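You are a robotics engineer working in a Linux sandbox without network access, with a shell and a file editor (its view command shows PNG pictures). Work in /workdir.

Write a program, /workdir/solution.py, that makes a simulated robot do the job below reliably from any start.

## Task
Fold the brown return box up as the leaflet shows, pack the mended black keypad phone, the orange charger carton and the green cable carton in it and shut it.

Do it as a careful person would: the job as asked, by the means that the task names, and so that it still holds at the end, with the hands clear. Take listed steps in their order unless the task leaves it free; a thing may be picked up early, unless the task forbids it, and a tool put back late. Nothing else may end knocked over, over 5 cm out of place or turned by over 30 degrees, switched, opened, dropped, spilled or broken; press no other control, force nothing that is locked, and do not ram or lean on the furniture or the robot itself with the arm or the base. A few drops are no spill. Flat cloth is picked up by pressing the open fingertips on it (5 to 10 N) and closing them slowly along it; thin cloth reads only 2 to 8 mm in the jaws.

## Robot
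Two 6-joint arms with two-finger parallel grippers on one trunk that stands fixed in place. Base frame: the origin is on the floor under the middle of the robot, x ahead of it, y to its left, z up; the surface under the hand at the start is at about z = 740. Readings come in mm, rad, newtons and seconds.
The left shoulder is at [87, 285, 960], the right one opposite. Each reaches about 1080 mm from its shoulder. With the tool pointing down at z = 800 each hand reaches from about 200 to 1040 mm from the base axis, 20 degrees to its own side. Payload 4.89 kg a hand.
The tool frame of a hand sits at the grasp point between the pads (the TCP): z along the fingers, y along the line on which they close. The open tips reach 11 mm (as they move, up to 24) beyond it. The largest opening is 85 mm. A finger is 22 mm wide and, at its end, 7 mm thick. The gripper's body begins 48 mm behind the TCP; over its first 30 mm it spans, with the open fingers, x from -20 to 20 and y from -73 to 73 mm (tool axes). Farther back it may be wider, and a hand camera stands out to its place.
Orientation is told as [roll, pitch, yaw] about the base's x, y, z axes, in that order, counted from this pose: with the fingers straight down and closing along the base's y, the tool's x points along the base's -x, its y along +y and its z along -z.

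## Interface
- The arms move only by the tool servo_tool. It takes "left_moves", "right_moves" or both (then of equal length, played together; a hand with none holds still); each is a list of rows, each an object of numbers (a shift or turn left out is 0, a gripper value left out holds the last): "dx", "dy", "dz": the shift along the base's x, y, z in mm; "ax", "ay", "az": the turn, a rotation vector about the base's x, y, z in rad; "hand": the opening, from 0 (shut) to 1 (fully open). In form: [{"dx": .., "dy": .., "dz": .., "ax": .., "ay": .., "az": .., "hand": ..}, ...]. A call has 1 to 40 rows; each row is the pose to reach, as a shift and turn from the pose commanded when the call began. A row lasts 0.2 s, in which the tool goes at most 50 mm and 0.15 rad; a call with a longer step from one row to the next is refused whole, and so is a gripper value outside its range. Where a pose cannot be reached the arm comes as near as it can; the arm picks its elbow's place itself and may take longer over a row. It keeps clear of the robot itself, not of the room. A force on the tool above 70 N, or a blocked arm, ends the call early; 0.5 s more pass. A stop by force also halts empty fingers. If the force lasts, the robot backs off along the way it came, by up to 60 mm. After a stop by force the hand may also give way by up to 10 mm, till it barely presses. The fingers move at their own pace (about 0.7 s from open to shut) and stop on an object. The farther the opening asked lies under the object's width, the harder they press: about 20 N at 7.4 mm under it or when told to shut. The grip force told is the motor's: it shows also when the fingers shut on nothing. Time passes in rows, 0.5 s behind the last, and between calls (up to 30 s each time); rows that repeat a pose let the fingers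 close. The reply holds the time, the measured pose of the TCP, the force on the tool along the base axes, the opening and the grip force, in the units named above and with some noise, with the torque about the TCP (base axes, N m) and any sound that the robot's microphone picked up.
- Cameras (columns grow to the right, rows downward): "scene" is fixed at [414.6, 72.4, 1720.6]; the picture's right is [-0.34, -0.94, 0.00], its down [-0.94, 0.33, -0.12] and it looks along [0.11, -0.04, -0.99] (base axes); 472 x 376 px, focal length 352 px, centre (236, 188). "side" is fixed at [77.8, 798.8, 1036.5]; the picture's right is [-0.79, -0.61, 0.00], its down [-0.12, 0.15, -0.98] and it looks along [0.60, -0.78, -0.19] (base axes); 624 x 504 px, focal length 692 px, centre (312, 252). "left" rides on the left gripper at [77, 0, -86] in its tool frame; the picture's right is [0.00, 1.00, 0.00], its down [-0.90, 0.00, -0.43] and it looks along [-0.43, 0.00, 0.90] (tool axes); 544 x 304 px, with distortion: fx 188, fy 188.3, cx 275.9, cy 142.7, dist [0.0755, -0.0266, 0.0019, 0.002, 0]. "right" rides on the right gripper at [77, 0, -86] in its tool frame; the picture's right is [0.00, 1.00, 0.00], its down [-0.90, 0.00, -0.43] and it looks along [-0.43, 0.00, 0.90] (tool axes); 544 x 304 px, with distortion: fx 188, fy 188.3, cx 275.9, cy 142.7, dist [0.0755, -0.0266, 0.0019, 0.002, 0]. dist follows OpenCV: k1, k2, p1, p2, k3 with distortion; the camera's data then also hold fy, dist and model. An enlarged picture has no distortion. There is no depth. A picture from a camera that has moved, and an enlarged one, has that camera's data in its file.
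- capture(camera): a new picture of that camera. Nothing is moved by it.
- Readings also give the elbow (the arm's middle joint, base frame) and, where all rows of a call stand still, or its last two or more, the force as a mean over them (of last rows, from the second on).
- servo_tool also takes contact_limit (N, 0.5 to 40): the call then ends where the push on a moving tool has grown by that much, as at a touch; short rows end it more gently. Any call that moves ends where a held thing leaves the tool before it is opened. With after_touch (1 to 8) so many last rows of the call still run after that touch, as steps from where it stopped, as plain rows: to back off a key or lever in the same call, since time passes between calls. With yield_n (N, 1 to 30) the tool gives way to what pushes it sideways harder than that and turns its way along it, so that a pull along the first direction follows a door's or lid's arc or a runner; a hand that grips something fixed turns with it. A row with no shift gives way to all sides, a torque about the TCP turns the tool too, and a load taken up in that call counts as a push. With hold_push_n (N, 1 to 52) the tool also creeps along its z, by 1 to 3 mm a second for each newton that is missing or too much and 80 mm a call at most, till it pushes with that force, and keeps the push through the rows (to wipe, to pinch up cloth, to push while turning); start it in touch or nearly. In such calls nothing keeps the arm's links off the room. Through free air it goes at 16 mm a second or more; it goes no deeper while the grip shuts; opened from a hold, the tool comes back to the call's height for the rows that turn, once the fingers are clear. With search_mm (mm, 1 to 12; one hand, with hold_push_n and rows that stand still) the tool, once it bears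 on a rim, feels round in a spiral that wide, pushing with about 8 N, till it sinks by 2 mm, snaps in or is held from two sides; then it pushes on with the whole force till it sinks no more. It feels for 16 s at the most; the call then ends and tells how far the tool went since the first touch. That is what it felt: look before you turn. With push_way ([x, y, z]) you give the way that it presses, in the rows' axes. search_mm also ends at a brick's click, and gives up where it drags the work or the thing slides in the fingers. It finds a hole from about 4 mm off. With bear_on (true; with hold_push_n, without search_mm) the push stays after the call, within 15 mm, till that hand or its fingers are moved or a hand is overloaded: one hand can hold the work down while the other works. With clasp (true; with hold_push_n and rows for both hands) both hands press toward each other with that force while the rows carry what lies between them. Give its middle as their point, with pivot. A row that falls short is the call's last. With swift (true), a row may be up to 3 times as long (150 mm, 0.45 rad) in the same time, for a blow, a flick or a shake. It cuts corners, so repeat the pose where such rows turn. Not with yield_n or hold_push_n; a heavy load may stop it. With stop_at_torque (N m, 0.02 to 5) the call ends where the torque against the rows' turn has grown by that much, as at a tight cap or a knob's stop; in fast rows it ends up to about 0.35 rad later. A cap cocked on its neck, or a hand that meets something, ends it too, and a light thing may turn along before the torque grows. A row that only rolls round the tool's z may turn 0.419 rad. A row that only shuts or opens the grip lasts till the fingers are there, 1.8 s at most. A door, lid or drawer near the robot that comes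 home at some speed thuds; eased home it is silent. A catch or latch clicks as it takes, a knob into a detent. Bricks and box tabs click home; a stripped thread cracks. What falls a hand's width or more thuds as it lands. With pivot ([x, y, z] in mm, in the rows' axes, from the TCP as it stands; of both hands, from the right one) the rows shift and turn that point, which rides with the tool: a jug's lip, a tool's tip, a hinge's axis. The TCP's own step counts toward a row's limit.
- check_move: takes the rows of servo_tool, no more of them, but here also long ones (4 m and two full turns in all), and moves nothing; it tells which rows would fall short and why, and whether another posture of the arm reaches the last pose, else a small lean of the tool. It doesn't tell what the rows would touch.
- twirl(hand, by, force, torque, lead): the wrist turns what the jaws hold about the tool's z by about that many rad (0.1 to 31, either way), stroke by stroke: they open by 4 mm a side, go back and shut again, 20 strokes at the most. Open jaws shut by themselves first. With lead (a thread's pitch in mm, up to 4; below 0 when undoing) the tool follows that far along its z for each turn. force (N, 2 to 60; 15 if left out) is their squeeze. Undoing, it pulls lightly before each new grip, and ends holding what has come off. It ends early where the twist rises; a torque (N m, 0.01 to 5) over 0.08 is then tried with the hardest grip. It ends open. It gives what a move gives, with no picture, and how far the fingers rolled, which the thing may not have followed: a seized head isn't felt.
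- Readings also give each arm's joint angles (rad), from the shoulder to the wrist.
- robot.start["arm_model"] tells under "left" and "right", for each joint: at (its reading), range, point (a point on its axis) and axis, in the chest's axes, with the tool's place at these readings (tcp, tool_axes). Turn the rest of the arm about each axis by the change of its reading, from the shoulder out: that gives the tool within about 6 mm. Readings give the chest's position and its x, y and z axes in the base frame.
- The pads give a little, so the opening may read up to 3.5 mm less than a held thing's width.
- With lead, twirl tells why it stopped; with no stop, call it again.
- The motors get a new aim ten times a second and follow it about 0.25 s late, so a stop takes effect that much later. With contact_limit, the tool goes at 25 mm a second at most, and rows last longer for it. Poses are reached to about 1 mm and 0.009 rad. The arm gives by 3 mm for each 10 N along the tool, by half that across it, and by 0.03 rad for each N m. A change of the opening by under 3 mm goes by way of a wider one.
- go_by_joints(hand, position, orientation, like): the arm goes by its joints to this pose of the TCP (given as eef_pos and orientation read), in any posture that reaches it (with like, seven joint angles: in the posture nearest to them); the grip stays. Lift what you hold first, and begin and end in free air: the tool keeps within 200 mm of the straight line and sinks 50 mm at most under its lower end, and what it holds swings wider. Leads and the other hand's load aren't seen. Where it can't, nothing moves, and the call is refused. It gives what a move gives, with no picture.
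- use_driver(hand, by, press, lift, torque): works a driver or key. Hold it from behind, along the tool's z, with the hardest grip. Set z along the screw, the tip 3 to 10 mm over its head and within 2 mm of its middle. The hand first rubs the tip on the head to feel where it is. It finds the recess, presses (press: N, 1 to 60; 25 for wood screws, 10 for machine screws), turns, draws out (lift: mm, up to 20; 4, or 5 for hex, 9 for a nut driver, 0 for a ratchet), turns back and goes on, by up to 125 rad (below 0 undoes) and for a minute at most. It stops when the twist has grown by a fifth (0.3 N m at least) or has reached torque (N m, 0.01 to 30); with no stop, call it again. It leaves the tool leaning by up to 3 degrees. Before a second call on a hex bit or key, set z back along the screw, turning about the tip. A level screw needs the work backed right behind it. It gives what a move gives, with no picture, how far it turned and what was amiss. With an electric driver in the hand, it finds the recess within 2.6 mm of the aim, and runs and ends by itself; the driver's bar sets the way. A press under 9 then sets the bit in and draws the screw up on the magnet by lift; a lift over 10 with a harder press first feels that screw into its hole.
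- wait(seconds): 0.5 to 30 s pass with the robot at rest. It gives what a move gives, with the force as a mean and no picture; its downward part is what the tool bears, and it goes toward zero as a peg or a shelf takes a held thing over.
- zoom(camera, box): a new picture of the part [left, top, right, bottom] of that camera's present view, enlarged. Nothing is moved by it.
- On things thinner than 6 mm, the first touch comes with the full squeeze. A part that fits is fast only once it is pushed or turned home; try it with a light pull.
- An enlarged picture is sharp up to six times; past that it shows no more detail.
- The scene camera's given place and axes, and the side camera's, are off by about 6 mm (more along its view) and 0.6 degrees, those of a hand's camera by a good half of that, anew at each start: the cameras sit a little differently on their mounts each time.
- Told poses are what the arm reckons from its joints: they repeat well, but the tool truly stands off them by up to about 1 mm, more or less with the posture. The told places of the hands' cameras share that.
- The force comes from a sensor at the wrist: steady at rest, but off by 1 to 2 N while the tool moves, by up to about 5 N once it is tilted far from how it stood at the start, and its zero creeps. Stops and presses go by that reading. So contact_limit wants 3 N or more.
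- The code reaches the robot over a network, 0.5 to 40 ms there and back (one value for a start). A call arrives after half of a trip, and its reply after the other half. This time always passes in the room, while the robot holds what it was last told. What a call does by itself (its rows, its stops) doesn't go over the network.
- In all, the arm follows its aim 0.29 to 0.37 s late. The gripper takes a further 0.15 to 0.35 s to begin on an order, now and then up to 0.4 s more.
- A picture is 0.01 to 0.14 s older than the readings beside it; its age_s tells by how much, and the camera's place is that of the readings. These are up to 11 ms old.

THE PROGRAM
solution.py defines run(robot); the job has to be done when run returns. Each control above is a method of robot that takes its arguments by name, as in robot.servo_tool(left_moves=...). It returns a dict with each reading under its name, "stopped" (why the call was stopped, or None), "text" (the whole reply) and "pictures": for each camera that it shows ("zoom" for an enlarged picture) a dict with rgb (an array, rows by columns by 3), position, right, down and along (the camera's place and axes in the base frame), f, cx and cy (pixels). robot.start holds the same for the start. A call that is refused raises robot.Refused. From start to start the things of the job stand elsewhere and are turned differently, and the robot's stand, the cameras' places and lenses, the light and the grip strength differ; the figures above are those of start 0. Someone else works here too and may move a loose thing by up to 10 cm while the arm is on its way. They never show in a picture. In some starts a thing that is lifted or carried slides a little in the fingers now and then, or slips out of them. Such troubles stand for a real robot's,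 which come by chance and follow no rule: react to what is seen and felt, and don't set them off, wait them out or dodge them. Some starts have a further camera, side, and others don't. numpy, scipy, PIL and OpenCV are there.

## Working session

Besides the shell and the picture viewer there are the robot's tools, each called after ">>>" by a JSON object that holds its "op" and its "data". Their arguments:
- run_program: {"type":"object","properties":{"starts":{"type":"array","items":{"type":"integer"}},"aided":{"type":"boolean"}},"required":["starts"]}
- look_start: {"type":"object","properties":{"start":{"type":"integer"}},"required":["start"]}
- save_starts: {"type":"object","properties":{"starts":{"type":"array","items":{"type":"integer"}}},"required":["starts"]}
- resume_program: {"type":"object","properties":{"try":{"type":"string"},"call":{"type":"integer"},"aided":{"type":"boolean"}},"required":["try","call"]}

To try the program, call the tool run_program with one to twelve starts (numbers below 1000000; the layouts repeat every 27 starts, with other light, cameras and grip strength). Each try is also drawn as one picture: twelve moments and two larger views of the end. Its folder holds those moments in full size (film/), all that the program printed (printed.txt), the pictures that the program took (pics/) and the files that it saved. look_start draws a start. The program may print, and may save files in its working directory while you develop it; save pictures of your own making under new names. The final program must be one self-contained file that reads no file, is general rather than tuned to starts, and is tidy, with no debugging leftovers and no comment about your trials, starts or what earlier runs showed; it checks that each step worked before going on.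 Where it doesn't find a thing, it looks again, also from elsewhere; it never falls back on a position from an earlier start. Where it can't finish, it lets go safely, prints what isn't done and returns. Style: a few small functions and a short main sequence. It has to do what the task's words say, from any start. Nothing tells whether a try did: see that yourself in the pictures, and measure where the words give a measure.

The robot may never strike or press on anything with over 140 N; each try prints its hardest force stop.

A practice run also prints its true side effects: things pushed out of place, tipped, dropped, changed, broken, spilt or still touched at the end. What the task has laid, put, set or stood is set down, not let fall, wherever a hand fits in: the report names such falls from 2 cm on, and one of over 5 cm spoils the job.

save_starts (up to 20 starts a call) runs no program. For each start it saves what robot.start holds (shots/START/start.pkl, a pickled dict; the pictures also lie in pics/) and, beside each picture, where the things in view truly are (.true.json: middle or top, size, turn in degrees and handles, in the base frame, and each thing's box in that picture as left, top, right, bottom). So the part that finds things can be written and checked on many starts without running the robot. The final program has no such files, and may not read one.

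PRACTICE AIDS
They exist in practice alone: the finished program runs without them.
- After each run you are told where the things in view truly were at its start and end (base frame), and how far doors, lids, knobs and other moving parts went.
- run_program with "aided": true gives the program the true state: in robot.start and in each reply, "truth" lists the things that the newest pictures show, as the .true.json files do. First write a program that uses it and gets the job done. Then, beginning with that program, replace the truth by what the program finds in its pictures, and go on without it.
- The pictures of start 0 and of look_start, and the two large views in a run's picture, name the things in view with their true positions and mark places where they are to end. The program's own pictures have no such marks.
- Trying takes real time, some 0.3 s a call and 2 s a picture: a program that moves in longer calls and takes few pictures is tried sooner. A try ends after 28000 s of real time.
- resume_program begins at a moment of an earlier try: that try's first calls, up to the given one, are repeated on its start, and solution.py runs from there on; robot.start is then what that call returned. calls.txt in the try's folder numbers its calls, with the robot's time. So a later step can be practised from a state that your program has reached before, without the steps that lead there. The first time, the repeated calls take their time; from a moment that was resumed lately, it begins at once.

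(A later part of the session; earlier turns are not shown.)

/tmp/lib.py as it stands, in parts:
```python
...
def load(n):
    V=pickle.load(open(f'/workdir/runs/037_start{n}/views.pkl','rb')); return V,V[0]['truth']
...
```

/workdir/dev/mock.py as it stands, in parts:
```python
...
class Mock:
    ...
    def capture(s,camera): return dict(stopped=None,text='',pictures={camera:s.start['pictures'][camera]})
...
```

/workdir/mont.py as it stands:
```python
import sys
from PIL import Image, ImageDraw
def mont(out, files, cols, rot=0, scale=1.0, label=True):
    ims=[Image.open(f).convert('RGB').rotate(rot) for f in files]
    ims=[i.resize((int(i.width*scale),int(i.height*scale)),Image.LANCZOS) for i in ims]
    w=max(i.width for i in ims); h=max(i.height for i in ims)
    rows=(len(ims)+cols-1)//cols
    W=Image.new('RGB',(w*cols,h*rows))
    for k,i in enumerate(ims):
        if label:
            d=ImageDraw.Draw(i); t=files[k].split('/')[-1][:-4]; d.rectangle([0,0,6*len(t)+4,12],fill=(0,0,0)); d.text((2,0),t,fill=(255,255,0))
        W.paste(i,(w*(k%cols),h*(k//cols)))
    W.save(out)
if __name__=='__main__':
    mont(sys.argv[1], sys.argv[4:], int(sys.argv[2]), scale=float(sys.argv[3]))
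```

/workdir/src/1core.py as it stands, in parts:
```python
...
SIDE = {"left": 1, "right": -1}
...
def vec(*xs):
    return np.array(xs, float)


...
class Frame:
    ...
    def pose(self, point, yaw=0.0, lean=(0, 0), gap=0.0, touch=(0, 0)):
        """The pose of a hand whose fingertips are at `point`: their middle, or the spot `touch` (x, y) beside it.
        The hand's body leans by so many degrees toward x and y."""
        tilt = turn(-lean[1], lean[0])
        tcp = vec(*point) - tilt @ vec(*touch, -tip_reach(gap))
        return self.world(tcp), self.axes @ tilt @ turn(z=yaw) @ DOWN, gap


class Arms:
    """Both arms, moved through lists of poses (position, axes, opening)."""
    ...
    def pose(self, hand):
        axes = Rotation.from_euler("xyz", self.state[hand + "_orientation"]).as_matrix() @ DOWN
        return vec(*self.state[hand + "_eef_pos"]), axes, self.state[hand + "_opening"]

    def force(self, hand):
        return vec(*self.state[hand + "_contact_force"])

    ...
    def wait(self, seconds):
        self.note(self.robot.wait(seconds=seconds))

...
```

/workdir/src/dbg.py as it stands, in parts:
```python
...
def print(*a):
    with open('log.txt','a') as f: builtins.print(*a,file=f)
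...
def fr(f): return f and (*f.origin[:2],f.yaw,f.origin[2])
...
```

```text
truly, at the start (base frame, mm): brown return box middle [484.0, 116.0, 741.0], turned -27.0 degrees; mended black keypad phone middle [332.0, -65.0, 748.0], turned 16.0 degrees; brown return box inside top [484.0, 117.0, 743.0], turned -27.0 degrees; orange charger carton middle [630.0, -115.0, 752.0], turned 162.0 degrees; green cable carton middle [653.0, -10.0, 749.0], turned -53.0 degrees; brown return box right front ear middle [550.0, -17.0, 741.0], turned to -0.0 degrees (shut 90.0, open 0.0); brown return box lid flap middle [595.0, 329.0, 741.0], turned to 0.0 degrees (shut 90.0, open 0.0); brown return box right lid wing middle [658.0, 214.0, 741.0], turned to 0.0 degrees (shut 90.0, open 0.0); brown return box lid middle [560.0, 262.0, 741.0], turned to 0.0 degrees (shut 90.0, open 0.0); green bench cloth middle [574.0, -376.0, 765.0], its own corners [[494.0, -361.0, 755.0], [491.0, -436.0, 745.0], [538.0, -419.0, 767.0], [599.0, -266.0, 741.0]], 22% lying open; brown return box inner wall middle [420.0, -7.0, 741.0], turned to 0.0 degrees (shut 90.0, open 0.0); brown return box wall top middle [432.0, 16.0, 741.0], turned to -0.0 degrees (shut 90.0, open 0.0); brown return box front wall middle [444.0, 40.0, 741.0], turned to -0.0 degrees (shut 90.0, open 0.0); brown return box right back ear middle [629.0, 136.0, 741.0], turned to 0.0 degrees (shut 90.0, open 0.0); brown return box right side middle [590.0, 60.0, 741.0], turned to 0.0 degrees (shut 90.0, open 0.0); brown return box back wall middle [523.0, 191.0, 741.0], turned to -0.0 degrees (shut 90.0, open 0.0)
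truly, at the end (base frame, mm): brown return box middle [429.0, 182.0, 741.0], turned -88.0 degrees; mended black keypad phone middle [453.0, 216.0, 751.0], turned -179.0 degrees; brown return box inside top [430.0, 182.0, 743.0], turned -88.0 degrees; orange charger carton middle [432.0, 132.0, 755.0], turned 92.0 degrees; green cable carton middle [404.0, 206.0, 752.0], turned 2.0 degrees; brown return box left lid wing middle [430.0, 274.0, 772.0], turned to 90.7 degrees (shut 90.0, open 0.0); brown return box right lid wing middle [436.0, 91.0, 772.0], turned to 91.7 degrees (shut 90.0, open 0.0); brown return box left side middle [425.0, 278.0, 765.0], turned to 90.3 degrees (shut 90.0, open 0.0); brown return box right side middle [432.0, 86.0, 765.0], turned to 90.3 degrees (shut 90.0, open 0.0); brown return box lid middle [436.0, 182.0, 789.0], turned to 92.4 degrees (shut 90.0, open 0.0); brown return box left back ear middle [485.0, 254.0, 765.0], turned to 89.4 degrees (shut 90.0, open 0.0); brown return box right front ear middle [373.0, 113.0, 765.0], turned to 89.6 degrees (shut 90.0, open 0.0); brown return box right back ear middle [489.0, 114.0, 765.0], turned to 89.4 degrees (shut 90.0, open 0.0); brown return box left front ear middle [368.0, 247.0, 765.0], turned to 89.6 degrees (shut 90.0, open 0.0); brown return box wall top middle [370.0, 180.0, 789.0], turned to 87.8 degrees (shut 90.0, open 0.0); brown return box lid flap middle [378.0, 180.0, 770.0], turned to 87.2 degrees (shut 90.0, open 0.0)
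truly, parts that move: brown return box right front ear turns from 90 (shut) to 0 (open) degrees: -0 at the start, -72.7 to 164.5 on the way, 89.6 at the end; brown return box lid flap turns from 90 (shut) to 0 (open) degrees: 0 at the start, 0 to 117.9 on the way, 87.2 at the end; brown return box right lid wing turns from 90 (shut) to 0 (open) degrees: 0 at the start, 0 to 161.6 on the way, 91.7 at the end; brown return box lid turns from 90 (shut) to 0 (open) degrees: 0 at the start, -0.2 to 92.4 on the way, 92.4 at the end; brown return box inner wall turns from 90 (shut) to 0 (open) degrees: 0 at the start, 0 to 108.8 on the way, 91.3 at the end; brown return box wall top turns from 90 (shut) to 0 (open) degrees: -0 at the start, -0 to 98.5 on the way, 87.8 at the end; brown return box front wall turns from 90 (shut) to 0 (open) degrees: -0 at the start, -0.1 to 90.6 on the way, 89.4 at the end; brown return box right back ear turns from 90 (shut) to 0 (open) degrees: 0 at the start, -72.6 to 171.8 on the way, 89.4 at the end
the box is folded, packed and shut

start 188: the program ran to its end; ended at 510 s after 302 calls; force stops 0; side effects: none; picture: runs/080_start188/film.png
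truly, at the start (base frame, mm): brown return box middle [511.0, 10.0, 741.0], turned -37.0 degrees; mended black keypad phone middle [356.0, -176.0, 748.0], turned -30.0 degrees; brown return box inside top [512.0, 11.0, 743.0], turned -37.0 degrees; orange charger carton middle [649.0, -172.0, 752.0], turned -24.0 degrees; green cable carton middle [483.0, -242.0, 749.0], turned 176.0 degrees; brown return box left lid wing middle [525.0, 210.0, 741.0], turned to 0.0 degrees (shut 90.0, open 0.0); brown return box left back ear middle [466.0, 149.0, 741.0], turned to 0.0 degrees (shut 90.0, open 0.0); yellow polishing cloth middle [403.0, -472.0, 760.0], its own corners [[478.0, -421.0, 741.0], [460.0, -513.0, 743.0], [338.0, -547.0, 741.0], [425.0, -409.0, 750.0]], 24% lying open; brown return box lid middle [611.0, 142.0, 741.0], turned to -0.0 degrees (shut 90.0, open 0.0); brown return box back wall middle [563.0, 78.0, 741.0], turned to -0.0 degrees (shut 90.0, open 0.0); green bench cloth middle [624.0, -476.0, 765.0], its own corners [[544.0, -461.0, 755.0], [542.0, -536.0, 745.0], [588.0, -518.0, 767.0], [649.0, -366.0, 741.0]], 22% lying open; brown return box lid flap middle [656.0, 202.0, 741.0], turned to 0.0 degrees (shut 90.0, open 0.0); brown return box left side middle [415.0, 82.0, 741.0], turned to 0.0 degrees (shut 90.0, open 0.0); brown return box right lid wing middle [700.0, 78.0, 741.0], turned to 0.0 degrees (shut 90.0, open 0.0); brown return box right back ear middle [658.0, 5.0, 741.0], turned to 0.0 degrees (shut 90.0, open 0.0); brown return box right front ear middle [554.0, -132.0, 741.0], turned to -0.0 degrees (shut 90.0, open 0.0)
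truly, at the end (base frame, mm): brown return box middle [429.0, 82.0, 741.0], turned -88.0 degrees; mended black keypad phone middle [453.0, 113.0, 751.0], turned 1.0 degrees; brown return box inside top [431.0, 82.0, 743.0], turned -88.0 degrees; orange charger carton middle [431.0, 31.0, 755.0], turned -88.0 degrees; green cable carton middle [405.0, 106.0, 752.0], turned -178.0 degrees; brown return box left lid wing middle [430.0, 173.0, 772.0], turned to 91.6 degrees (shut 90.0, open 0.0); brown return box right lid wing middle [436.0, -10.0, 772.0], turned to 91.6 degrees (shut 90.0, open 0.0); brown return box left side middle [426.0, 178.0, 765.0], turned to 90.4 degrees (shut 90.0, open 0.0); brown return box right side middle [432.0, -14.0, 765.0], turned to 90.4 degrees (shut 90.0, open 0.0); brown return box lid middle [436.0, 82.0, 789.0], turned to 92.4 degrees (shut 90.0, open 0.0); brown return box left back ear middle [485.0, 154.0, 765.0], turned to 89.4 degrees (shut 90.0, open 0.0); brown return box right front ear middle [373.0, 13.0, 765.0], turned to 89.6 degrees (shut 90.0, open 0.0); brown return box right back ear middle [490.0, 14.0, 765.0], turned to 89.4 degrees (shut 90.0, open 0.0); brown return box left front ear middle [368.0, 147.0, 765.0], turned to 89.6 degrees (shut 90.0, open 0.0); brown return box wall top middle [370.0, 80.0, 789.0], turned to 87.9 degrees (shut 90.0, open 0.0); brown return box lid flap middle [379.0, 80.0, 770.0], turned to 87.1 degrees (shut 90.0, open 0.0)
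truly, parts that move: brown return box left lid wing turns from 90 (shut) to 0 (open) degrees: 0 at the start, 0 to 160.9 on the way, 91.6 at the end; brown return box left back ear turns from 90 (shut) to 0 (open) degrees: 0 at the start, -72.8 to 171.3 on the way, 89.4 at the end; brown return box lid turns from 90 (shut) to 0 (open) degrees: -0 at the start, -0.2 to 92.4 on the way, 92.4 at the end; brown return box back wall turns from 90 (shut) to 0 (open) degrees: -0 at the start, -0.2 to 90.6 on the way, 87.3 at the end; brown return box lid flap turns from 90 (shut) to 0 (open) degrees: 0 at the start, 0 to 120 on the way, 87.1 at the end; brown return box left side turns from 90 (shut) to 0 (open) degrees: 0 at the start, 0 to 159.1 on the way, 90.4 at the end; brown return box right lid wing turns from 90 (shut) to 0 (open) degrees: 0 at the start, 0 to 160.5 on the way, 91.6 at the end; brown return box right back ear turns from 90 (shut) to 0 (open) degrees: 0 at the start, -72.3 to 171 on the way, 89.4 at the end
the box is folded, packed and shut
```

```bash
cd /workdir; ls runs/080_start174 runs/080_start174/pics | head -100; cat runs/080_start174/printed.txt; grep -n "stopped\|as much" runs/080_start174/calls.txt | cut -c1-250 | head -20; head -5 runs/080_start174/calls.txt | cut -c1-300
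```

```text
runs/080_start174:
calls.txt
film
film.png
pics
printed.txt
solution.py

runs/080_start174/pics:
000_left.json
000_left.png
000_right.json
000_right.png
000_scene.json
000_scene.png
000_side.json
000_side.png
003_left.json
003_left.png
004_right.json
004_right.png
008_left.json
008_left.png
009_right.json
009_right.png
012_left.json
012_left.png
013_right.json
013_right.png
017_left.json
017_left.png
018_right.json
018_right.png
021_left.json
021_left.png
022_right.json
022_right.png
026_right.json
026_right.png
034_left.json
034_left.png
035_right.json
035_right.png
039_right.json
039_right.png
042_right.json
042_right.png
050_left.json
050_left.png
051_right.json
051_right.png
071_left.json
071_left.png
072_right.json
072_right.png
093_left.json
093_left.png
094_right.json
094_right.png
116_left.json
116_left.png
117_right.json
117_right.png
139_left.json
139_left.png
140_right.json
140_right.png
160_left.json
160_left.png
161_right.json
161_right.png
181_left.json
181_left.png
182_right.json
182_right.png
212_left.json
212_left.png
213_right.json
213_right.png
224_left.json
224_left.png
225_right.json
225_right.png
239_left.json
239_left.png
240_right.json
240_right.png
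254_left.json
254_left.png
255_right.json
255_right.png
274_left.json
274_left.png
275_right.json
275_right.png
295_left.json
295_left.png
296_right.json
296_right.png
309_left.json
trouble: the fingers have no room at the phone
trouble: the fingers have no room at the phone
trouble: the fingers have no room at the phone
trouble: the fingers have no room at the phone
trouble: the fingers have no room at the phone
I couldn't pack the phone; not done: pack the phone, pack the charger carton, pack the cable carton, shut the lid
1 3.1 s servo_tool
2 4.1 s wait
3 4.2 s capture
4 4.2 s capture
5 5.7 s servo_tool
```

View /workdir/runs/080_start174/film.png

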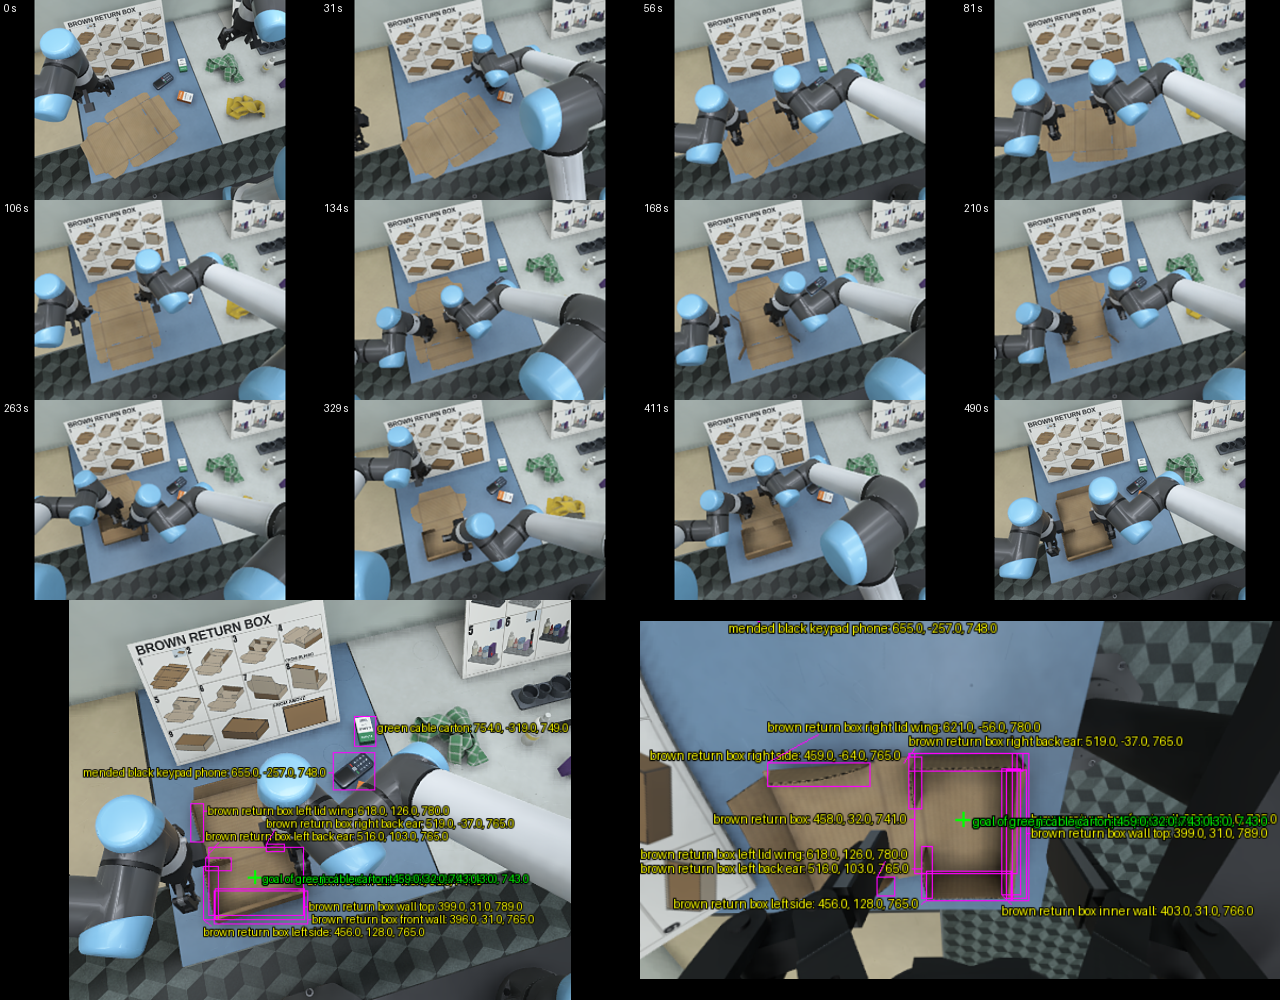

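```bash
cd /workdir && cat runs/080_start172/printed.txt; awk '{printf "%s:%s:%s ", $1,$2,substr($4,1,4)} NR%14==0{print ""}' runs/080_start172/calls.txt | head -14; echo; cat src/dbg.py; cat mkdev.sh; cat dev/c3.py
```

```text
trouble: stopped in row 3 (left hand): the force on the tool passed its limit at 70 N (the readings are from after the stop); the commanded pose is now the measured one
trouble: stopped in row 4 (left hand): the force on the tool passed its limit at 70 N (the readings are from after the stop); the commanded pose is now the measured one
trouble: stopped in row 4 (left hand): the force on the tool passed its limit at 70 N (the readings are from after the stop); the commanded pose is now the measured one
the box is folded, packed and shut
1:3.1:serv 2:4.1:wait 3:4.1:capt 4:4.2:capt 5:5.5:serv 6:6.5:wait 7:6.5:capt 8:6.5:capt 9:9.4:serv 10:10.4:wait 11:10.5:capt 12:10.5:capt 13:13.6:serv 14:14.6:wait 
15:14.6:capt 16:14.6:capt 17:17.0:serv 18:18.0:wait 19:18.0:capt 20:18.0:capt 21:25.9:serv 22:26.9:wait 23:26.9:capt 24:28.3:serv 25:30.3:serv 26:32.2:serv 27:33.3:serv 28:35.0:serv 
29:37.2:serv 30:38.5:serv 31:39.8:serv 32:42.9:serv 33:44.5:serv 34:45.6:serv 35:48.1:serv 36:49.0:serv 37:50.5:serv 38:51.6:serv 39:53.5:serv 40:55.1:serv 41:56.2:serv 42:57.5:serv 
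43:58.8:serv 44:60.5:serv 45:63.6:serv 46:64.6:wait 47:64.6:capt 48:64.6:capt 49:68.0:serv 50:69.3:serv 51:70.3:serv 52:72.8:serv 53:73.7:serv 54:74.7:serv 55:76.0:serv 56:77.3:serv 
57:80.8:serv 58:81.8:wait 59:81.8:capt 60:81.8:capt 61:85.3:serv 62:86.5:serv 63:87.6:serv 64:90.1:serv 65:91.0:serv 66:92.8:serv 67:94.1:serv 68:95.4:serv 69:98.9:serv 70:99.9:wait 
71:99.9:capt 72:99.9:capt 73:103.2:serv 74:104.5:serv 75:105.7:serv 76:108.2:serv 77:109.0:serv 78:110.7:serv 79:111.9:serv 80:113.2:serv 81:116.7:serv 82:117.7:wait 83:117.7:capt 84:117.8:capt 
85:121.0:serv 86:122.3:serv 87:123.4:serv 88:125.9:serv 89:126.8:serv 90:128.3:serv 91:129.4:serv 92:131.2:serv 93:132.9:serv 94:134.6:serv 95:135.7:serv 96:137.0:serv 97:138.3:serv 98:141.4:serv 
99:144.5:serv 100:145.5:wait 101:145.5:capt 102:145.5:capt 103:147.8:serv 104:149.3:serv 105:151.4:serv 106:152.5:serv 107:154.8:serv 108:155.7:serv 109:156.9:serv 110:160.0:serv 111:161.9:serv 112:165.0:serv 
113:165.9:serv 114:166.8:serv 115:170.3:wait 116:172.8:serv 117:174.3:serv 118:175.6:serv 119:176.6:wait 120:176.6:capt 121:176.6:capt 122:178.6:serv 123:180.1:serv 124:182.2:serv 125:183.2:serv 126:185.5:serv 
127:186.4:serv 128:187.7:serv 129:190.8:serv 130:192.7:serv 131:195.8:serv 132:196.7:serv 133:197.6:serv 134:201.1:wait 135:203.6:serv 136:205.1:serv 137:207.3:serv 138:208.3:wait 139:208.3:capt 140:208.3:capt 
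141:211.0:serv 142:213.4:serv 143:215.5:serv 144:216.6:serv 145:219.7:serv 146:223.6:serv 147:225.8:serv 148:227.5:serv 149:231.4:serv 150:233.7:serv 151:235.0:serv 152:236.9:serv 153:238.2:serv 154:239.7:serv 
155:242.8:serv 156:243.8:wait 157:243.8:capt 158:243.8:capt 159:246.3:serv 160:247.8:serv 161:249.9:serv 162:251.0:serv 163:254.3:serv 164:259.1:serv 165:261.4:serv 166:263.1:serv 167:266.9:serv 168:269.2:serv 
169:270.5:serv 170:272.4:serv 171:273.7:serv 172:275.2:serv 173:279.2:serv 174:280.2:wait 175:280.2:capt 176:280.2:capt 177:283.9:serv 178:285.4:serv 179:287.5:serv 180:288.6:serv 181:290.9:serv 182:291.7:serv 
183:293.0:serv 184:295.3:serv 185:297.2:serv 186:302.1:serv 187:305.2:serv 188:306.9:serv 189:307.9:serv 190:308.8:serv 191:309.7:serv 192:310.6:serv 193:311.5:serv 194:312.4:serv 195:313.3:serv 196:314.2:serv 

import time, builtins
from PIL import Image
np.set_printoptions(precision=1, suppress=True, linewidth=200)
def print(*a):
    with open('log.txt','a') as f: builtins.print(*a,file=f)
SHORT={'left side':'LS','right side':'RS','left front ear':'LFE','right front ear':'RFE','left back ear':'LBE','right back ear':'RBE','front wall':'FW','wall top':'WT','inner wall':'IW','back wall':'BW','lid':'LID','lid flap':'FL','left lid wing':'LW','right lid wing':'RW'}
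class Spy:
    """wraps the robot: keeps the truth, logs stops and sounds"""
    def __init__(s,robot):
        s._r=robot; s.start=robot.start; s.Refused=robot.Refused; s.truth={}; s.fresh=[]; s.cams={}; s.n=0; s.calls=0; s.t0=time.time(); s.note(robot.start)
    def note(s,r):
        s.fresh=[]
        for t in r.get('truth') or []:
            n=t['name'].replace('brown return box ',''); s.truth[n]=t; s.fresh.append(n)
        for c,p in (r.get('pictures') or {}).items():
            if c!='zoom': s.cams[c]=p
        if r.get('stopped') and 'as much as was asked' not in r['stopped']: print('   STOP',r['stopped'][:200])
        for l in r.get('text','').split('\n'):
            if any(w in l for w in ('sound','click','thud','heard','crack','out of reach')): print('   SOUND',l[:200])
        if 'left_eef_pos' in r: s.last=r
        return r
    def __getattr__(s,name):
        f=getattr(s._r,name)
        def g(*a,**k):
            s.calls+=1
            return s.note(f(*a,**k))
        return g
def log(arms,box,tag,*hands):
    s=arms.robot
    if type(s._r).__name__=='Mock': s._r.tag='after '+tag; return
    b=s.truth.get('brown return box'); out=f"#{s.calls} t{arms.state['t']:.0f} {tag}:"
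    for h in hands: out+=f" {h[0]} e={(arms.pose(h)[0]-arms.aim[h][0])@box.axes} F={arms.force(h)@box.axes} g={arms.pose(h)[2]:.1f}/{arms.state[h+'_grip_force']:.0f}N"
    if b and 'brown return box' in s.fresh: out+=f" | {box.local(b['centre'])[:2]} {(b['yaw']+90-box.yaw+180)%360-180:.0f} {b['tilt']}"
    out+=' '+' '.join(f"{v}={s.truth[k]['now']:.0f}" for k,v in SHORT.items() if k in s.fresh and abs(s.truth[k]['now'])>=1)
    print(out)
def shot(arms,cam,name,at=None,size=330):
    s=arms.robot
    if type(s._r).__name__=='Mock': return
    if at is None or cam in SIDE or cam not in s.cams: p=s.capture(camera=cam)['pictures'][cam]
    if at is not None:
        c=s.cams[cam]; d=np.array(at)-c['position']; z=d@c['along']
        x=c['cx']+c['f']*(d@c['right'])/z; y=c['cy']+c['f']*(d@c['down'])/z; w=c['f']*size/z/2
        H,W=c['rgb'].shape[:2]; hh=w*H/W
        p=s.zoom(camera=cam,box=[int(max(0,x-w)),int(max(0,y-hh)),int(min(W,x+w)),int(min(H,y+hh))])['pictures']['zoom']
    if name: s.n+=1; Image.fromarray(p['rgb']).save(f'v{s.n:02d}_{name}.png')
def true_box(robot):
    T=robot.truth; b=T['brown return box']; c=vec(*b['centre'][:2]); a=b['yaw']+90
    return Frame(c[0],c[1],wrapped(a))

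NAMES={'phone':'mended black keypad phone','charger carton':'orange charger carton','cable carton':'green cable carton'}
TRUE={'flap':'lid flap','left wing':'left lid wing','right wing':'right lid wing'}
SPY=[None]
def log_fit(box,folds,creases,share):
    s=SPY[0]; b=s.truth.get('brown return box'); out=f"   fit {share:.2f} {box.origin[:2]} {box.yaw:.1f}"
    if b: out+=f" err {-box.local(b['centre'])[:2]} {wrapped(box.yaw-b['yaw']-90):.1f} tilt {b['tilt']}"
    print(out,' '.join(f"{SHORT[TRUE.get(c,c)]}={folds[c]:.0f}"+(f"({s.truth[TRUE.get(c,c)]['now']:.0f})" if b else '') for c in sorted(creases)))
def log_good(good,rough,found,own,thing,share):
    t=SPY[0].truth.get(NAMES[good.name]); out=f"   {good.name} {found.origin[:2]} {found.yaw:.0f} own {own:.2f} thing {thing:.2f} share {share:.2f}"
    if t: out+=f" err {found.origin[:2]-t['centre'][:2]} {wrapped(found.yaw-t['yaw']-90,180):.0f}"
    print(out)
def log_seen(good,share): print(f'   in box {good.name} {share:.2f}')
import pickle
_pictures,_do,_run=Scene.pictures,do,run
def pictures(self,*hands):
    views=_pictures(self,*hands); s=SPY[0]
    with open('views.pkl','ab') as f:
        for h in hands: pickle.dump(dict(call=s.calls,hand=h,pic=s.cams[h],gap=self.arms.pose(h)[2],error=self.cameras[h].error,tint=self.cameras[h].tint,truth=s.truth,box=self.box and (*self.box.origin[:2],self.box.yaw),folds=self.folds),f)
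    return views
Scene.pictures=pictures
def fr(f): return f and (*f.origin[:2],f.yaw,f.origin[2])
def do(scene,step):
    s=SPY[0]; i=STEPS.index(step); print(f"== {i} {step.name}  call {s.calls} t {scene.arms.state['t']:.0f} real {time.time()-s.t0:.0f}")
    pickle.dump(dict(call=s.calls,box=fr(scene.box),folds=scene.folds,goods={g.name:fr(f) for g,f in scene.goods.items()},corners=scene.corners,leaflet=scene.leaflet,cams={h:(c.tint,c.error) for h,c in scene.cameras.items()},aim=scene.arms.aim),open(f'state{i}.pkl','wb'))
    if i>LAST: raise Failed('dev stop')
    _do(scene,step)
LAST=99; RESUME=None; PRE=lambda scene: None
def run(robot):
    SPY[0]=robot=Spy(robot)
    if RESUME:
        path,first=RESUME; d=pickle.load(open(f'/workdir/runs/{path}/state{first}.pkl','rb'))
        if 'left_eef_pos' not in robot.start: robot.start=robot.wait(seconds=0.5)
        scene=Scene(robot); scene.box=Frame(*d['box']); scene.folds=d['folds']; scene.corners=d['corners']; scene.leaflet=d['leaflet']; scene.arms.aim=d['aim']
        scene.goods={g:Frame(*d['goods'][g.name]) for g in GOODS}
        for h,c in scene.cameras.items(): c.tint,c.error=d['cams'][h]
        try:
            PRE(scene)
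            for step in STEPS[first:]: do(scene,step)
            print('done')
        except (Failed,Missed) as why: print('not done:',why)
    else: _run(robot)
    print('end: calls',robot.calls,'t',robot.last['t'],'real',round(time.time()-robot.t0))
#!/bin/bash
# usage: mkdev.sh ["python statement to append"]
cd /workdir; cat src/[0-9]*.py src/dbg.py > solution.py; echo "$1" >> solution.py; python3 -m py_compile solution.py
LAST=-1
_carry=carry_blank
def carry_blank(scene, way, flip):
    def between(a,b):
        p,q=a.world(MIDDLE),b.world(MIDDLE); d=wrapped(b.yaw-a.yaw); n=int(max(np.linalg.norm(q-p)/20,abs(d)/5))+2
        return [scene.off_leaflet(blank_at(p+t*(q-p),a.yaw+t*d)) for t in np.linspace(0,1,n)]
    ends=[way[-1],way[0]]
    for k in range(6):
        path=between(scene.box,ends[k%2])
        try: _carry(scene,path,flip)
        except Missed as why: print('trouble',str(why)[:60]); scene.arms.let_go()
        scene.box=box=true_box(scene.arms.robot)
        print('ARRIVED' if box.near(path[-1],6,3) else 'LOST',path[-1].local(box.origin),round(wrapped(box.yaw-path[-1].yaw)))
    raise Failed('dev')
```

View /workdir/runs/080_start172/film.png

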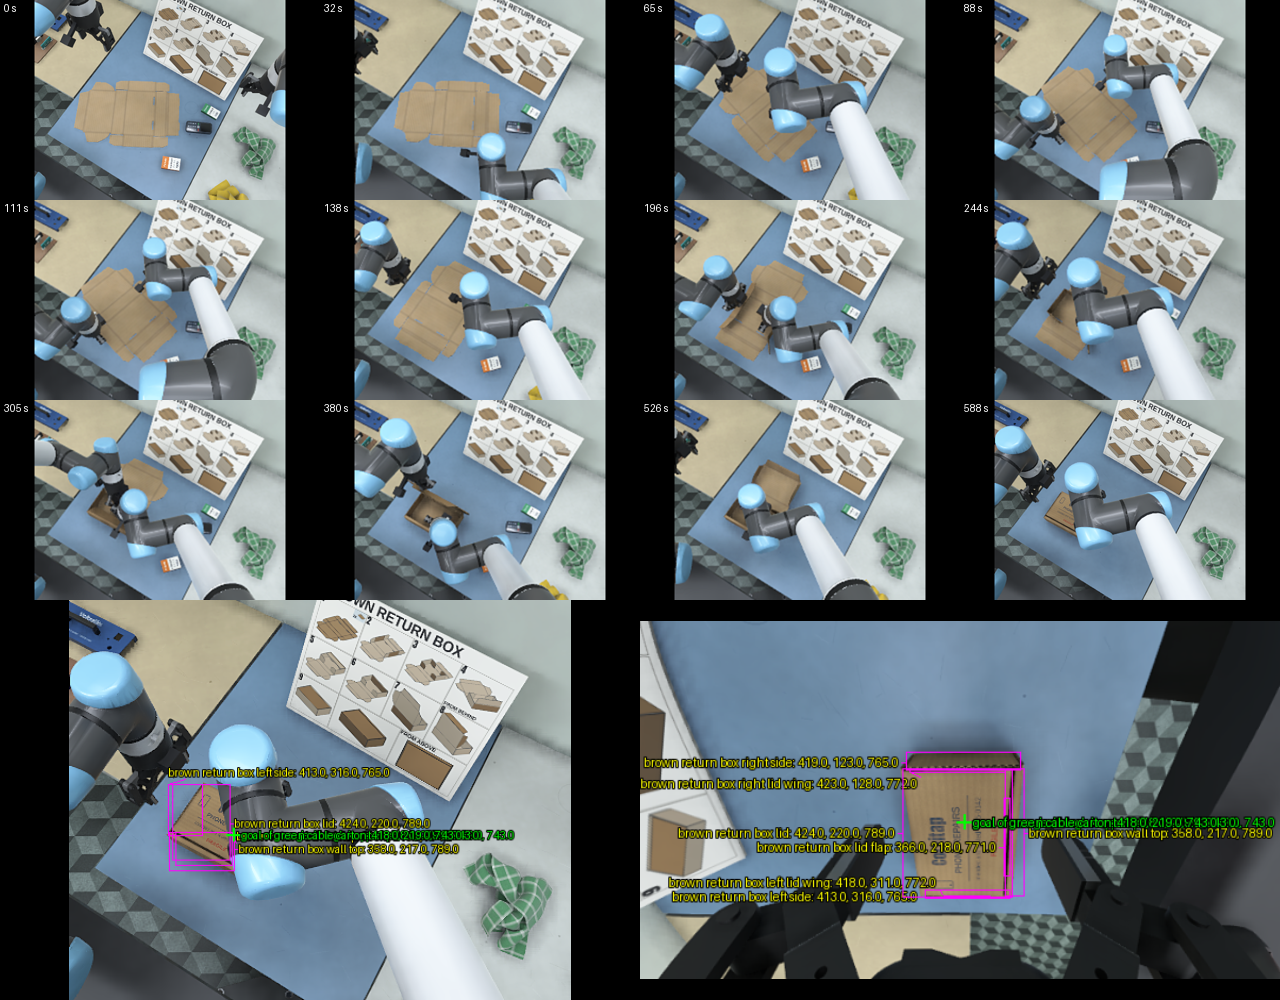

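```bash
cd /workdir && cat > dev/c5.py <<'E'
LAST=-1
_both=Arms.both
def both(self,way,**o):
    try: return _both(self,way,**o)
    finally:
        if o.get('speed',230)<20:
            for h,s in SIDE.items():
                p=way(s)[-1]; tip=p[0]+p[1][:,2]*24
                print('    ',h,'aim tip',tip,'e',self.pose(h)[0]-p[0],'F',self.force(h),'T',vec(*self.state[h+'_wrist_torque']),'z',p[1][:,2]*100)
Arms.both=both
_c=carry_blank
def carry_blank(scene,way,flip):
    print('carry',flip,fr(scene.box),'corners',scene.corners)
    _c(scene,way,flip)
E
./mkdev.sh "$(cat dev/c5.py)"
```

```text
(no output)
```

>>> {"op": "run_program", "data": {"starts": [172], "aided": true}}

```text
start 172: the program ran to its end; ended at 93 s after 66 calls; force stops 0; side effects: none; picture: runs/081_start172/film.png
truly, at the start (base frame, mm): brown return box middle [491.0, 146.0, 741.0], turned 28.0 degrees; mended black keypad phone middle [553.0, -93.0, 748.0], turned -156.0 degrees; brown return box inside top [490.0, 148.0, 743.0], turned 28.0 degrees; orange charger carton middle [372.0, -65.0, 752.0], turned 21.0 degrees; green cable carton middle [638.0, -105.0, 749.0], turned -3.0 degrees; green bench cloth middle [574.0, -326.0, 765.0], its own corners [[494.0, -311.0, 755.0], [491.0, -386.0, 745.0], [538.0, -369.0, 767.0], [599.0, -216.0, 741.0]], 22% lying open; brown return box right back ear middle [557.0, 277.0, 741.0], turned to 0.0 degrees (shut 90.0, open 0.0); brown return box right lid wing middle [509.0, 346.0, 741.0], turned to 0.0 degrees (shut 90.0, open 0.0); brown return box back wall middle [451.0, 222.0, 741.0], turned to -0.0 degrees (shut 90.0, open 0.0); brown return box lid middle [414.0, 292.0, 741.0], turned to -0.0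 degrees (shut 90.0, open 0.0); brown return box right side middle [597.0, 202.0, 741.0], turned to 0.0 degrees (shut 90.0, open 0.0); brown return box lid flap middle [379.0, 359.0, 741.0], turned to 0.0 degrees (shut 90.0, open 0.0); brown return box inner wall middle [555.0, 24.0, 741.0], turned to -0.0 degrees (shut 90.0, open 0.0); brown return box right front ear middle [638.0, 125.0, 741.0], turned to -0.0 degrees (shut 90.0, open 0.0); brown return box wall top middle [543.0, 47.0, 741.0], turned to -0.0 degrees (shut 90.0, open 0.0); box folding leaflet middle [823.0, 69.0, 873.0], turned -94.0 degrees
truly, at the end (base frame, mm): brown return box middle [430.0, 220.0, 742.0], turned -90.0 degrees; mended black keypad phone middle [553.0, -93.0, 748.0], turned -156.0 degrees; brown return box inside top [432.0, 220.0, 743.0], turned -90.0 degrees; orange charger carton middle [372.0, -69.0, 752.0], turned 44.0 degrees; green cable carton middle [638.0, -105.0, 749.0], turned -3.0 degrees; brown return box right back ear middle [515.0, 100.0, 742.0], turned to 0.3 degrees (shut 90.0, open 0.0); brown return box left back ear middle [514.0, 340.0, 742.0], turned to 0.1 degrees (shut 90.0, open 0.0); brown return box right side middle [430.0, 100.0, 742.0], turned to 0.8 degrees (shut 90.0, open 0.0); brown return box left side middle [430.0, 340.0, 742.0], turned to 1.3 degrees (shut 90.0, open 0.0); brown return box back wall middle [515.0, 220.0, 742.0], turned to -0.1 degrees (shut 90.0, open 0.0); brown return box right lid wing middle [598.0, 111.0, 742.0], turned to 0.4 degrees (shut 90.0, open 0.0); brown return box left lid wing middle [598.0, 330.0, 742.0], turned to 0.3 degrees (shut 90.0, open 0.0); brown return box left front ear middle [342.0,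 340.0, 742.0], turned to 0.0 degrees (shut 90.0, open 0.0); brown return box right front ear middle [343.0, 100.0, 742.0], turned to -0.0 degrees (shut 90.0, open 0.0); brown return box lid middle [595.0, 220.0, 742.0], turned to 0.2 degrees (shut 90.0, open 0.0); brown return box front wall middle [345.0, 220.0, 742.0], turned to -0.0 degrees (shut 90.0, open 0.0)
truly, parts that move: brown return box right back ear turns from 90 (shut) to 0 (open) degrees: 0 at the start, 0 to 0.3 on the way, 0.3 at the end; brown return box right lid wing turns from 90 (shut) to 0 (open) degrees: 0 at the start, 0 to 0.4 on the way, 0.4 at the end; brown return box back wall turns from 90 (shut) to 0 (open) degrees: -0 at the start, -0.3 to 0.3 on the way, -0.1 at the end; brown return box lid turns from 90 (shut) to 0 (open) degrees: -0 at the start, -0 to 0.3 on the way, 0.2 at the end; brown return box right side turns from 90 (shut) to 0 (open) degrees: 0 at the start, 0 to 1.2 on the way, 0.8 at the end; brown return box lid flap turns from 90 (shut) to 0 (open) degrees: 0 at the start, 0 to 0 on the way, -0 at the end; brown return box inner wall turns from 90 (shut) to 0 (open) degrees: -0 at the start, -0 to -0 on the way, -0 at the end; brown return box right front ear turns from 90 (shut) to 0 (open) degrees: -0 at the start, -0 to -0 on the way, -0 at the end
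```

```bash
cd /workdir; cat runs/081_start172/log.txt | cut -c1-230; python3 - <<'E'
import json,glob
for n in ('047_left','048_right','059_left','060_right','071_left','083_left','084_right'):
    d=json.load(open(f'runs/080_start172/pics/{n}.json')); print(n,d['position'])
E
python3 mont.py pics/m.png 2 1.3 runs/080_start172/pics/047_left.png runs/080_start172/pics/048_right.png runs/080_start172/pics/083_left.png runs/080_start172/pics/084_right.png runs/080_start172/film/*03*.png runs/080_start172/film/*04*.png; ls runs/080_start172/film
```

```text
   fit 0.98 [489. 144.] 116.0 err [-0.9  2.7] -2.0 tilt 0 
   fit 0.98 [490.6 146. ] 117.7 err [0.2 0.4] -0.3 tilt 0 
   phone [552.8 -94.9] -67 own 0.46 thing 0.71 share 0.65 err [-0.2 -1.9] -1
   charger carton [372.5 -64.7] -69 own 0.31 thing 0.96 share 0.77 err [0.5 0.3] 0
   cable carton [ 638.3 -105.6] -93 own 0.29 thing 0.87 share 0.73 err [ 0.3 -0.6] -0
   charger carton [371.8 -65.2] -67 own 0.32 thing 0.99 share 0.56 err [-0.2 -0.2] 2
#26 t32 gripped: r e=[ 0.1 -0.5  0.2] F=[ 0.1 -0.5  0.1] g=44.5/28N | [-148.7  191.6] -175 0 
#29 t37 set down: r e=[0. 0. 0.] F=[ 0.3 -0.1  0.4] g=44.5/29N | [-67.9 236.2] 163 0 
carry -1 (np.float64(490.5842727016404), np.float64(146.0018676602621), np.float64(117.65396297114988), np.float64(740.0)) corners (array([ 225., -162.]), array([945., 417.]))
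     left aim tip [613.3 253.2 737. ] e [ 0.2 -0.4  2.5] F [-0.9  0.4  4.9] T [-0.  0. -0.] z [   0.    0. -100.]
     right aim tip [332.6 106.1 737. ] e [0.3 0.1 2.6] F [-1.7 -3.4  6.7] T [ 0.2 -0.1  0. ] z [   0.    0. -100.]
     left aim tip [613.3 253.2 739.1] e [ 0.2 -0.4  0.5] F [ 0.3 -0.1  0.4] T [ 0.  0. -0.] z [   0.    0. -100.]
     right aim tip [332.6 106.1 739.2] e [0.3 0.1 0.4] F [-1.  -2.9  2.5] T [ 0.3 -0.1  0. ] z [   0.    0. -100.]
     left aim tip [605.8 249.3 739.1] e [3.5 1.7 1.7] F [10.   5.4 -0.4] T [ 0.1 -0.2 -0. ] z [   0.    0. -100.]
     right aim tip [340.1 110.  739.2] e [-3.7 -1.7  0.6] F [-13.5  -6.1   7.4] T [-0.2  0.2  0. ] z [   0.    0. -100.]
     left aim tip [605.8 249.3 743.5] e [3.6 1.7 0.9] F [10.   5.5 -0.5] T [ 0.1 -0.2 -0. ] z [   0.    0. -100.]
     right aim tip [340.1 110.  743.6] e [-3.7 -1.7 -2.4] F [-10.5  -5.5  -1.2] T [-0.1  0.2  0. ] z [   0.    0. -100.]
#38 t52 squeezed: l e=[-0.1 -4.   0.9] F=[  0.2 -11.4  -0.5] g=0.0/19N r e=[ 0.2  4.1 -2.4] F=[ 0.  11.9 -1.2] g=0.0/19N | [-0.2 -0.4] 0 1 RS=1
#39 t54 squeezed: l e=[ 0.3 -4.1  1.5] F=[  0.4 -11.3  -0.1] g=0.0/19N r e=[-0.2  3.9 -2.1] F=[-0.2 13.  -0.1] g=0.0/20N | [-0.3 -0.3] -0 1 LS=1 RS=1
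#40 t55 carried: l e=[ 0.3 -3.9  1.9] F=[  0.5 -11.9   0.1] g=0.0/19N r e=[ 0.4  4.1 -0.7] F=[-0.9 11.8 -0.7] g=0.0/19N | [0.6 0.5] 0 1 LS=2 RS=1
     left aim tip [613.  148.2 741. ] e [ 3.6 -0.5  1.8] F [12.6 -3.3  0.3] T [-0.1 -0.2 -0. ] z [   0.    0. -100.]
     right aim tip [325.3 233.3 741.1] e [-4.1  0.9 -0.2] F [-12.9   2.6   0. ] T [0.2 0.2 0. ] z [   0.    0. -100.]
   fit 0.97 [458.3 154.4] 73.7 err [0.2 0.8] -0.3 tilt 0 
carry 1 (np.float64(458.2756959619186), np.float64(154.41048519560997), np.float64(73.6564118103003), np.float64(740.0)) corners (array([ 225., -162.]), array([945., 417.]))
     left aim tip [316.9 235.5 737.3] e [-0.5  0.   2.8] F [-0.8  0.9  6.6] T [-0.  0.  0.] z [  -2.6    0.  -100. ]
     right aim tip [621.1 146.3 737. ] e [ 0.7 -0.3  2.6] F [-1.2 -0.9  5.4] T [-0.1  0.   0. ] z [   0.    0. -100.]
     left aim tip [316.9 235.5 739.7] e [-0.4  0.   0.5] F [0.5 0.6 0.4] T [-0.1  0.   0. ] z [  -2.6    0.  -100. ]
     right aim tip [621.1 146.3 739.2] e [ 0.7 -0.3  0.4] F [-0.6 -0.2  2.2] T [-0.  -0.1  0. ] z [   0.    0. -100.]
     left aim tip [325.  233.1 739.4] e [-3.6  0.9  0.2] F [-10.8   2.    3.1] T [-0.1  0.1 -0. ] z [   0.    0. -100.]
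     right aim tip [612.9 148.7 739.2] e [ 4.  -1.5  0.5] F [ 9.4 -2.8  0.6] T [ 0.  -0.3  0. ] z [   0.    0. -100.]
     left aim tip [325.  233.1 743.8] e [-3.4  0.5 -1.3] F [-10.4   3.   -0.9] T [ 0.   0.2 -0. ] z [   0.    0. -100.]
     right aim tip [612.9 148.7 743.6] e [ 4.1 -1.5 -0.5] F [10.6 -3.4 -0.5] T [ 0.  -0.1  0. ] z [   0.    0. -100.]
#55 t77 squeezed: l e=[-0.5  3.4 -1.3] F=[-0.  10.8 -0.9] g=0.0/19N r e=[-0.3 -4.3 -0.5] F=[ -0.3 -11.1  -0.5] g=0.0/19N | [-0.2 -0.8] 0 0 LS=1 RS=1
#56 t79 squeezed: l e=[-1.   3.5 -0.8] F=[-0.2 10.7 -0.2] g=0.0/19N r e=[ 0.4 -4.5 -0.1] F=[ -0.9 -10.9  -0.3] g=0.0/19N | [-0.2 -0.9] -0 0 LS=1 RS=1
#57 t81 squeezed: l e=[-0.3  2.9 -0.2] F=[-0.2 13.3 -0.4] g=0.0/20N r e=[ 0.2 -4.9 -1.7] F=[ -0.3 -13.6  -1.5] g=0.0/19N | [ 0.4 -0.8] 0 1 LS=1 RS=1
#58 t82 carried: l e=[0.1 3.5 0.8] F=[-0.7 12.9 -0.6] g=0.0/19N r e=[ 0.3 -4.3 -2. ] F=[  0.2 -12.8   0. ] g=0.0/19N | [0. 0.] 0 1 LS=2 RS=1
     left aim tip [468.  370.  741.3] e [0.7 3.8 0.4] F [-0.3 12.9 -0.2] T [ 0.3 -0.1 -0. ] z [   0.    0. -100.]
     right aim tip [468.   70.  741.1] e [-0.2 -4.  -1.4] F [ -0.3 -14.5   1.9] T [-0.2 -0.   0. ] z [   0.    0. -100.]
   fit 0.98 [429.7 219.9] 0.0 err [-0.3 -0.1] 0.0 tilt 0 
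== 0 fold the right side  call 66 t 93 real 174
dev stop; not done: fold the right side, fold the left side, fold the left ears, fold the right ears, fold the front wall, set the tray straight, lift the lid's flap, fold the back wall, fold the left wing, fold the right wing, fo
end: calls 66 t 93.3 real 174
00_0s.png
01_32s.png
02_65s.png
03_88s.png
04_111s.png
05_138s.png
06_196s.png
07_244s.png
08_305s.png
09_380s.png
10_526s.png
11_588s.pngTraceback (most recent call last):
  File "<stdin>", line 3, in <module>
FileNotFoundError: [Errno 2] No such file or directory: 'runs/080_start172/pics/047_left.json'
Traceback (most recent call last):
  File "/workdir/mont.py", line 15, in <module>
    mont(sys.argv[1], sys.argv[4:], int(sys.argv[2]), scale=float(sys.argv[3]))
    ~~~~^^^^^^^^^^^^^^^^^^^^^^^^^^^^^^^^^^^^^^^^^^^^^^^^^^^^^^^^^^^^^^^^^^^^^^^
  File "/workdir/mont.py", line 4, in mont
    ims=[Image.open(f).convert('RGB').rotate(rot) for f in files]
         ~~~~~~~~~~^^^
FileNotFoundError: [Errno 2] No such file or directory: 'runs/080_start172/pics/047_left.png'
```

```bash
cd /workdir && cat > solution.py <<'E'
from PIL import Image
def run(robot):
    print(robot.start["text"][:1500])
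    r=robot.wait(seconds=0.5)
    print({k:v for k,v in r.items() if k.startswith('left') or k.startswith('right')})
    for t in (robot.capture(camera='scene').get('truth') or []):
        if t['name']=='brown return box' or 'side' in t['name']: print(t['name'],t['centre'],t.get('yaw'),t.get('now'))
    robot.capture(camera='left')
E
ls runs/080_start172/pics | sed -n 20,44p | tr '\n' ' '
```

```text
013_right.png 017_left.json 017_left.png 018_right.json 018_right.png 021_left.json 021_left.png 022_right.json 022_right.png 026_right.json 026_right.png 057_left.json 057_left.png 058_right.json 058_right.png 072_left.json 072_left.png 073_right.json 073_right.png 087_left.json 087_left.png 088_right.json 088_right.png 102_left.json 102_left.png 
```

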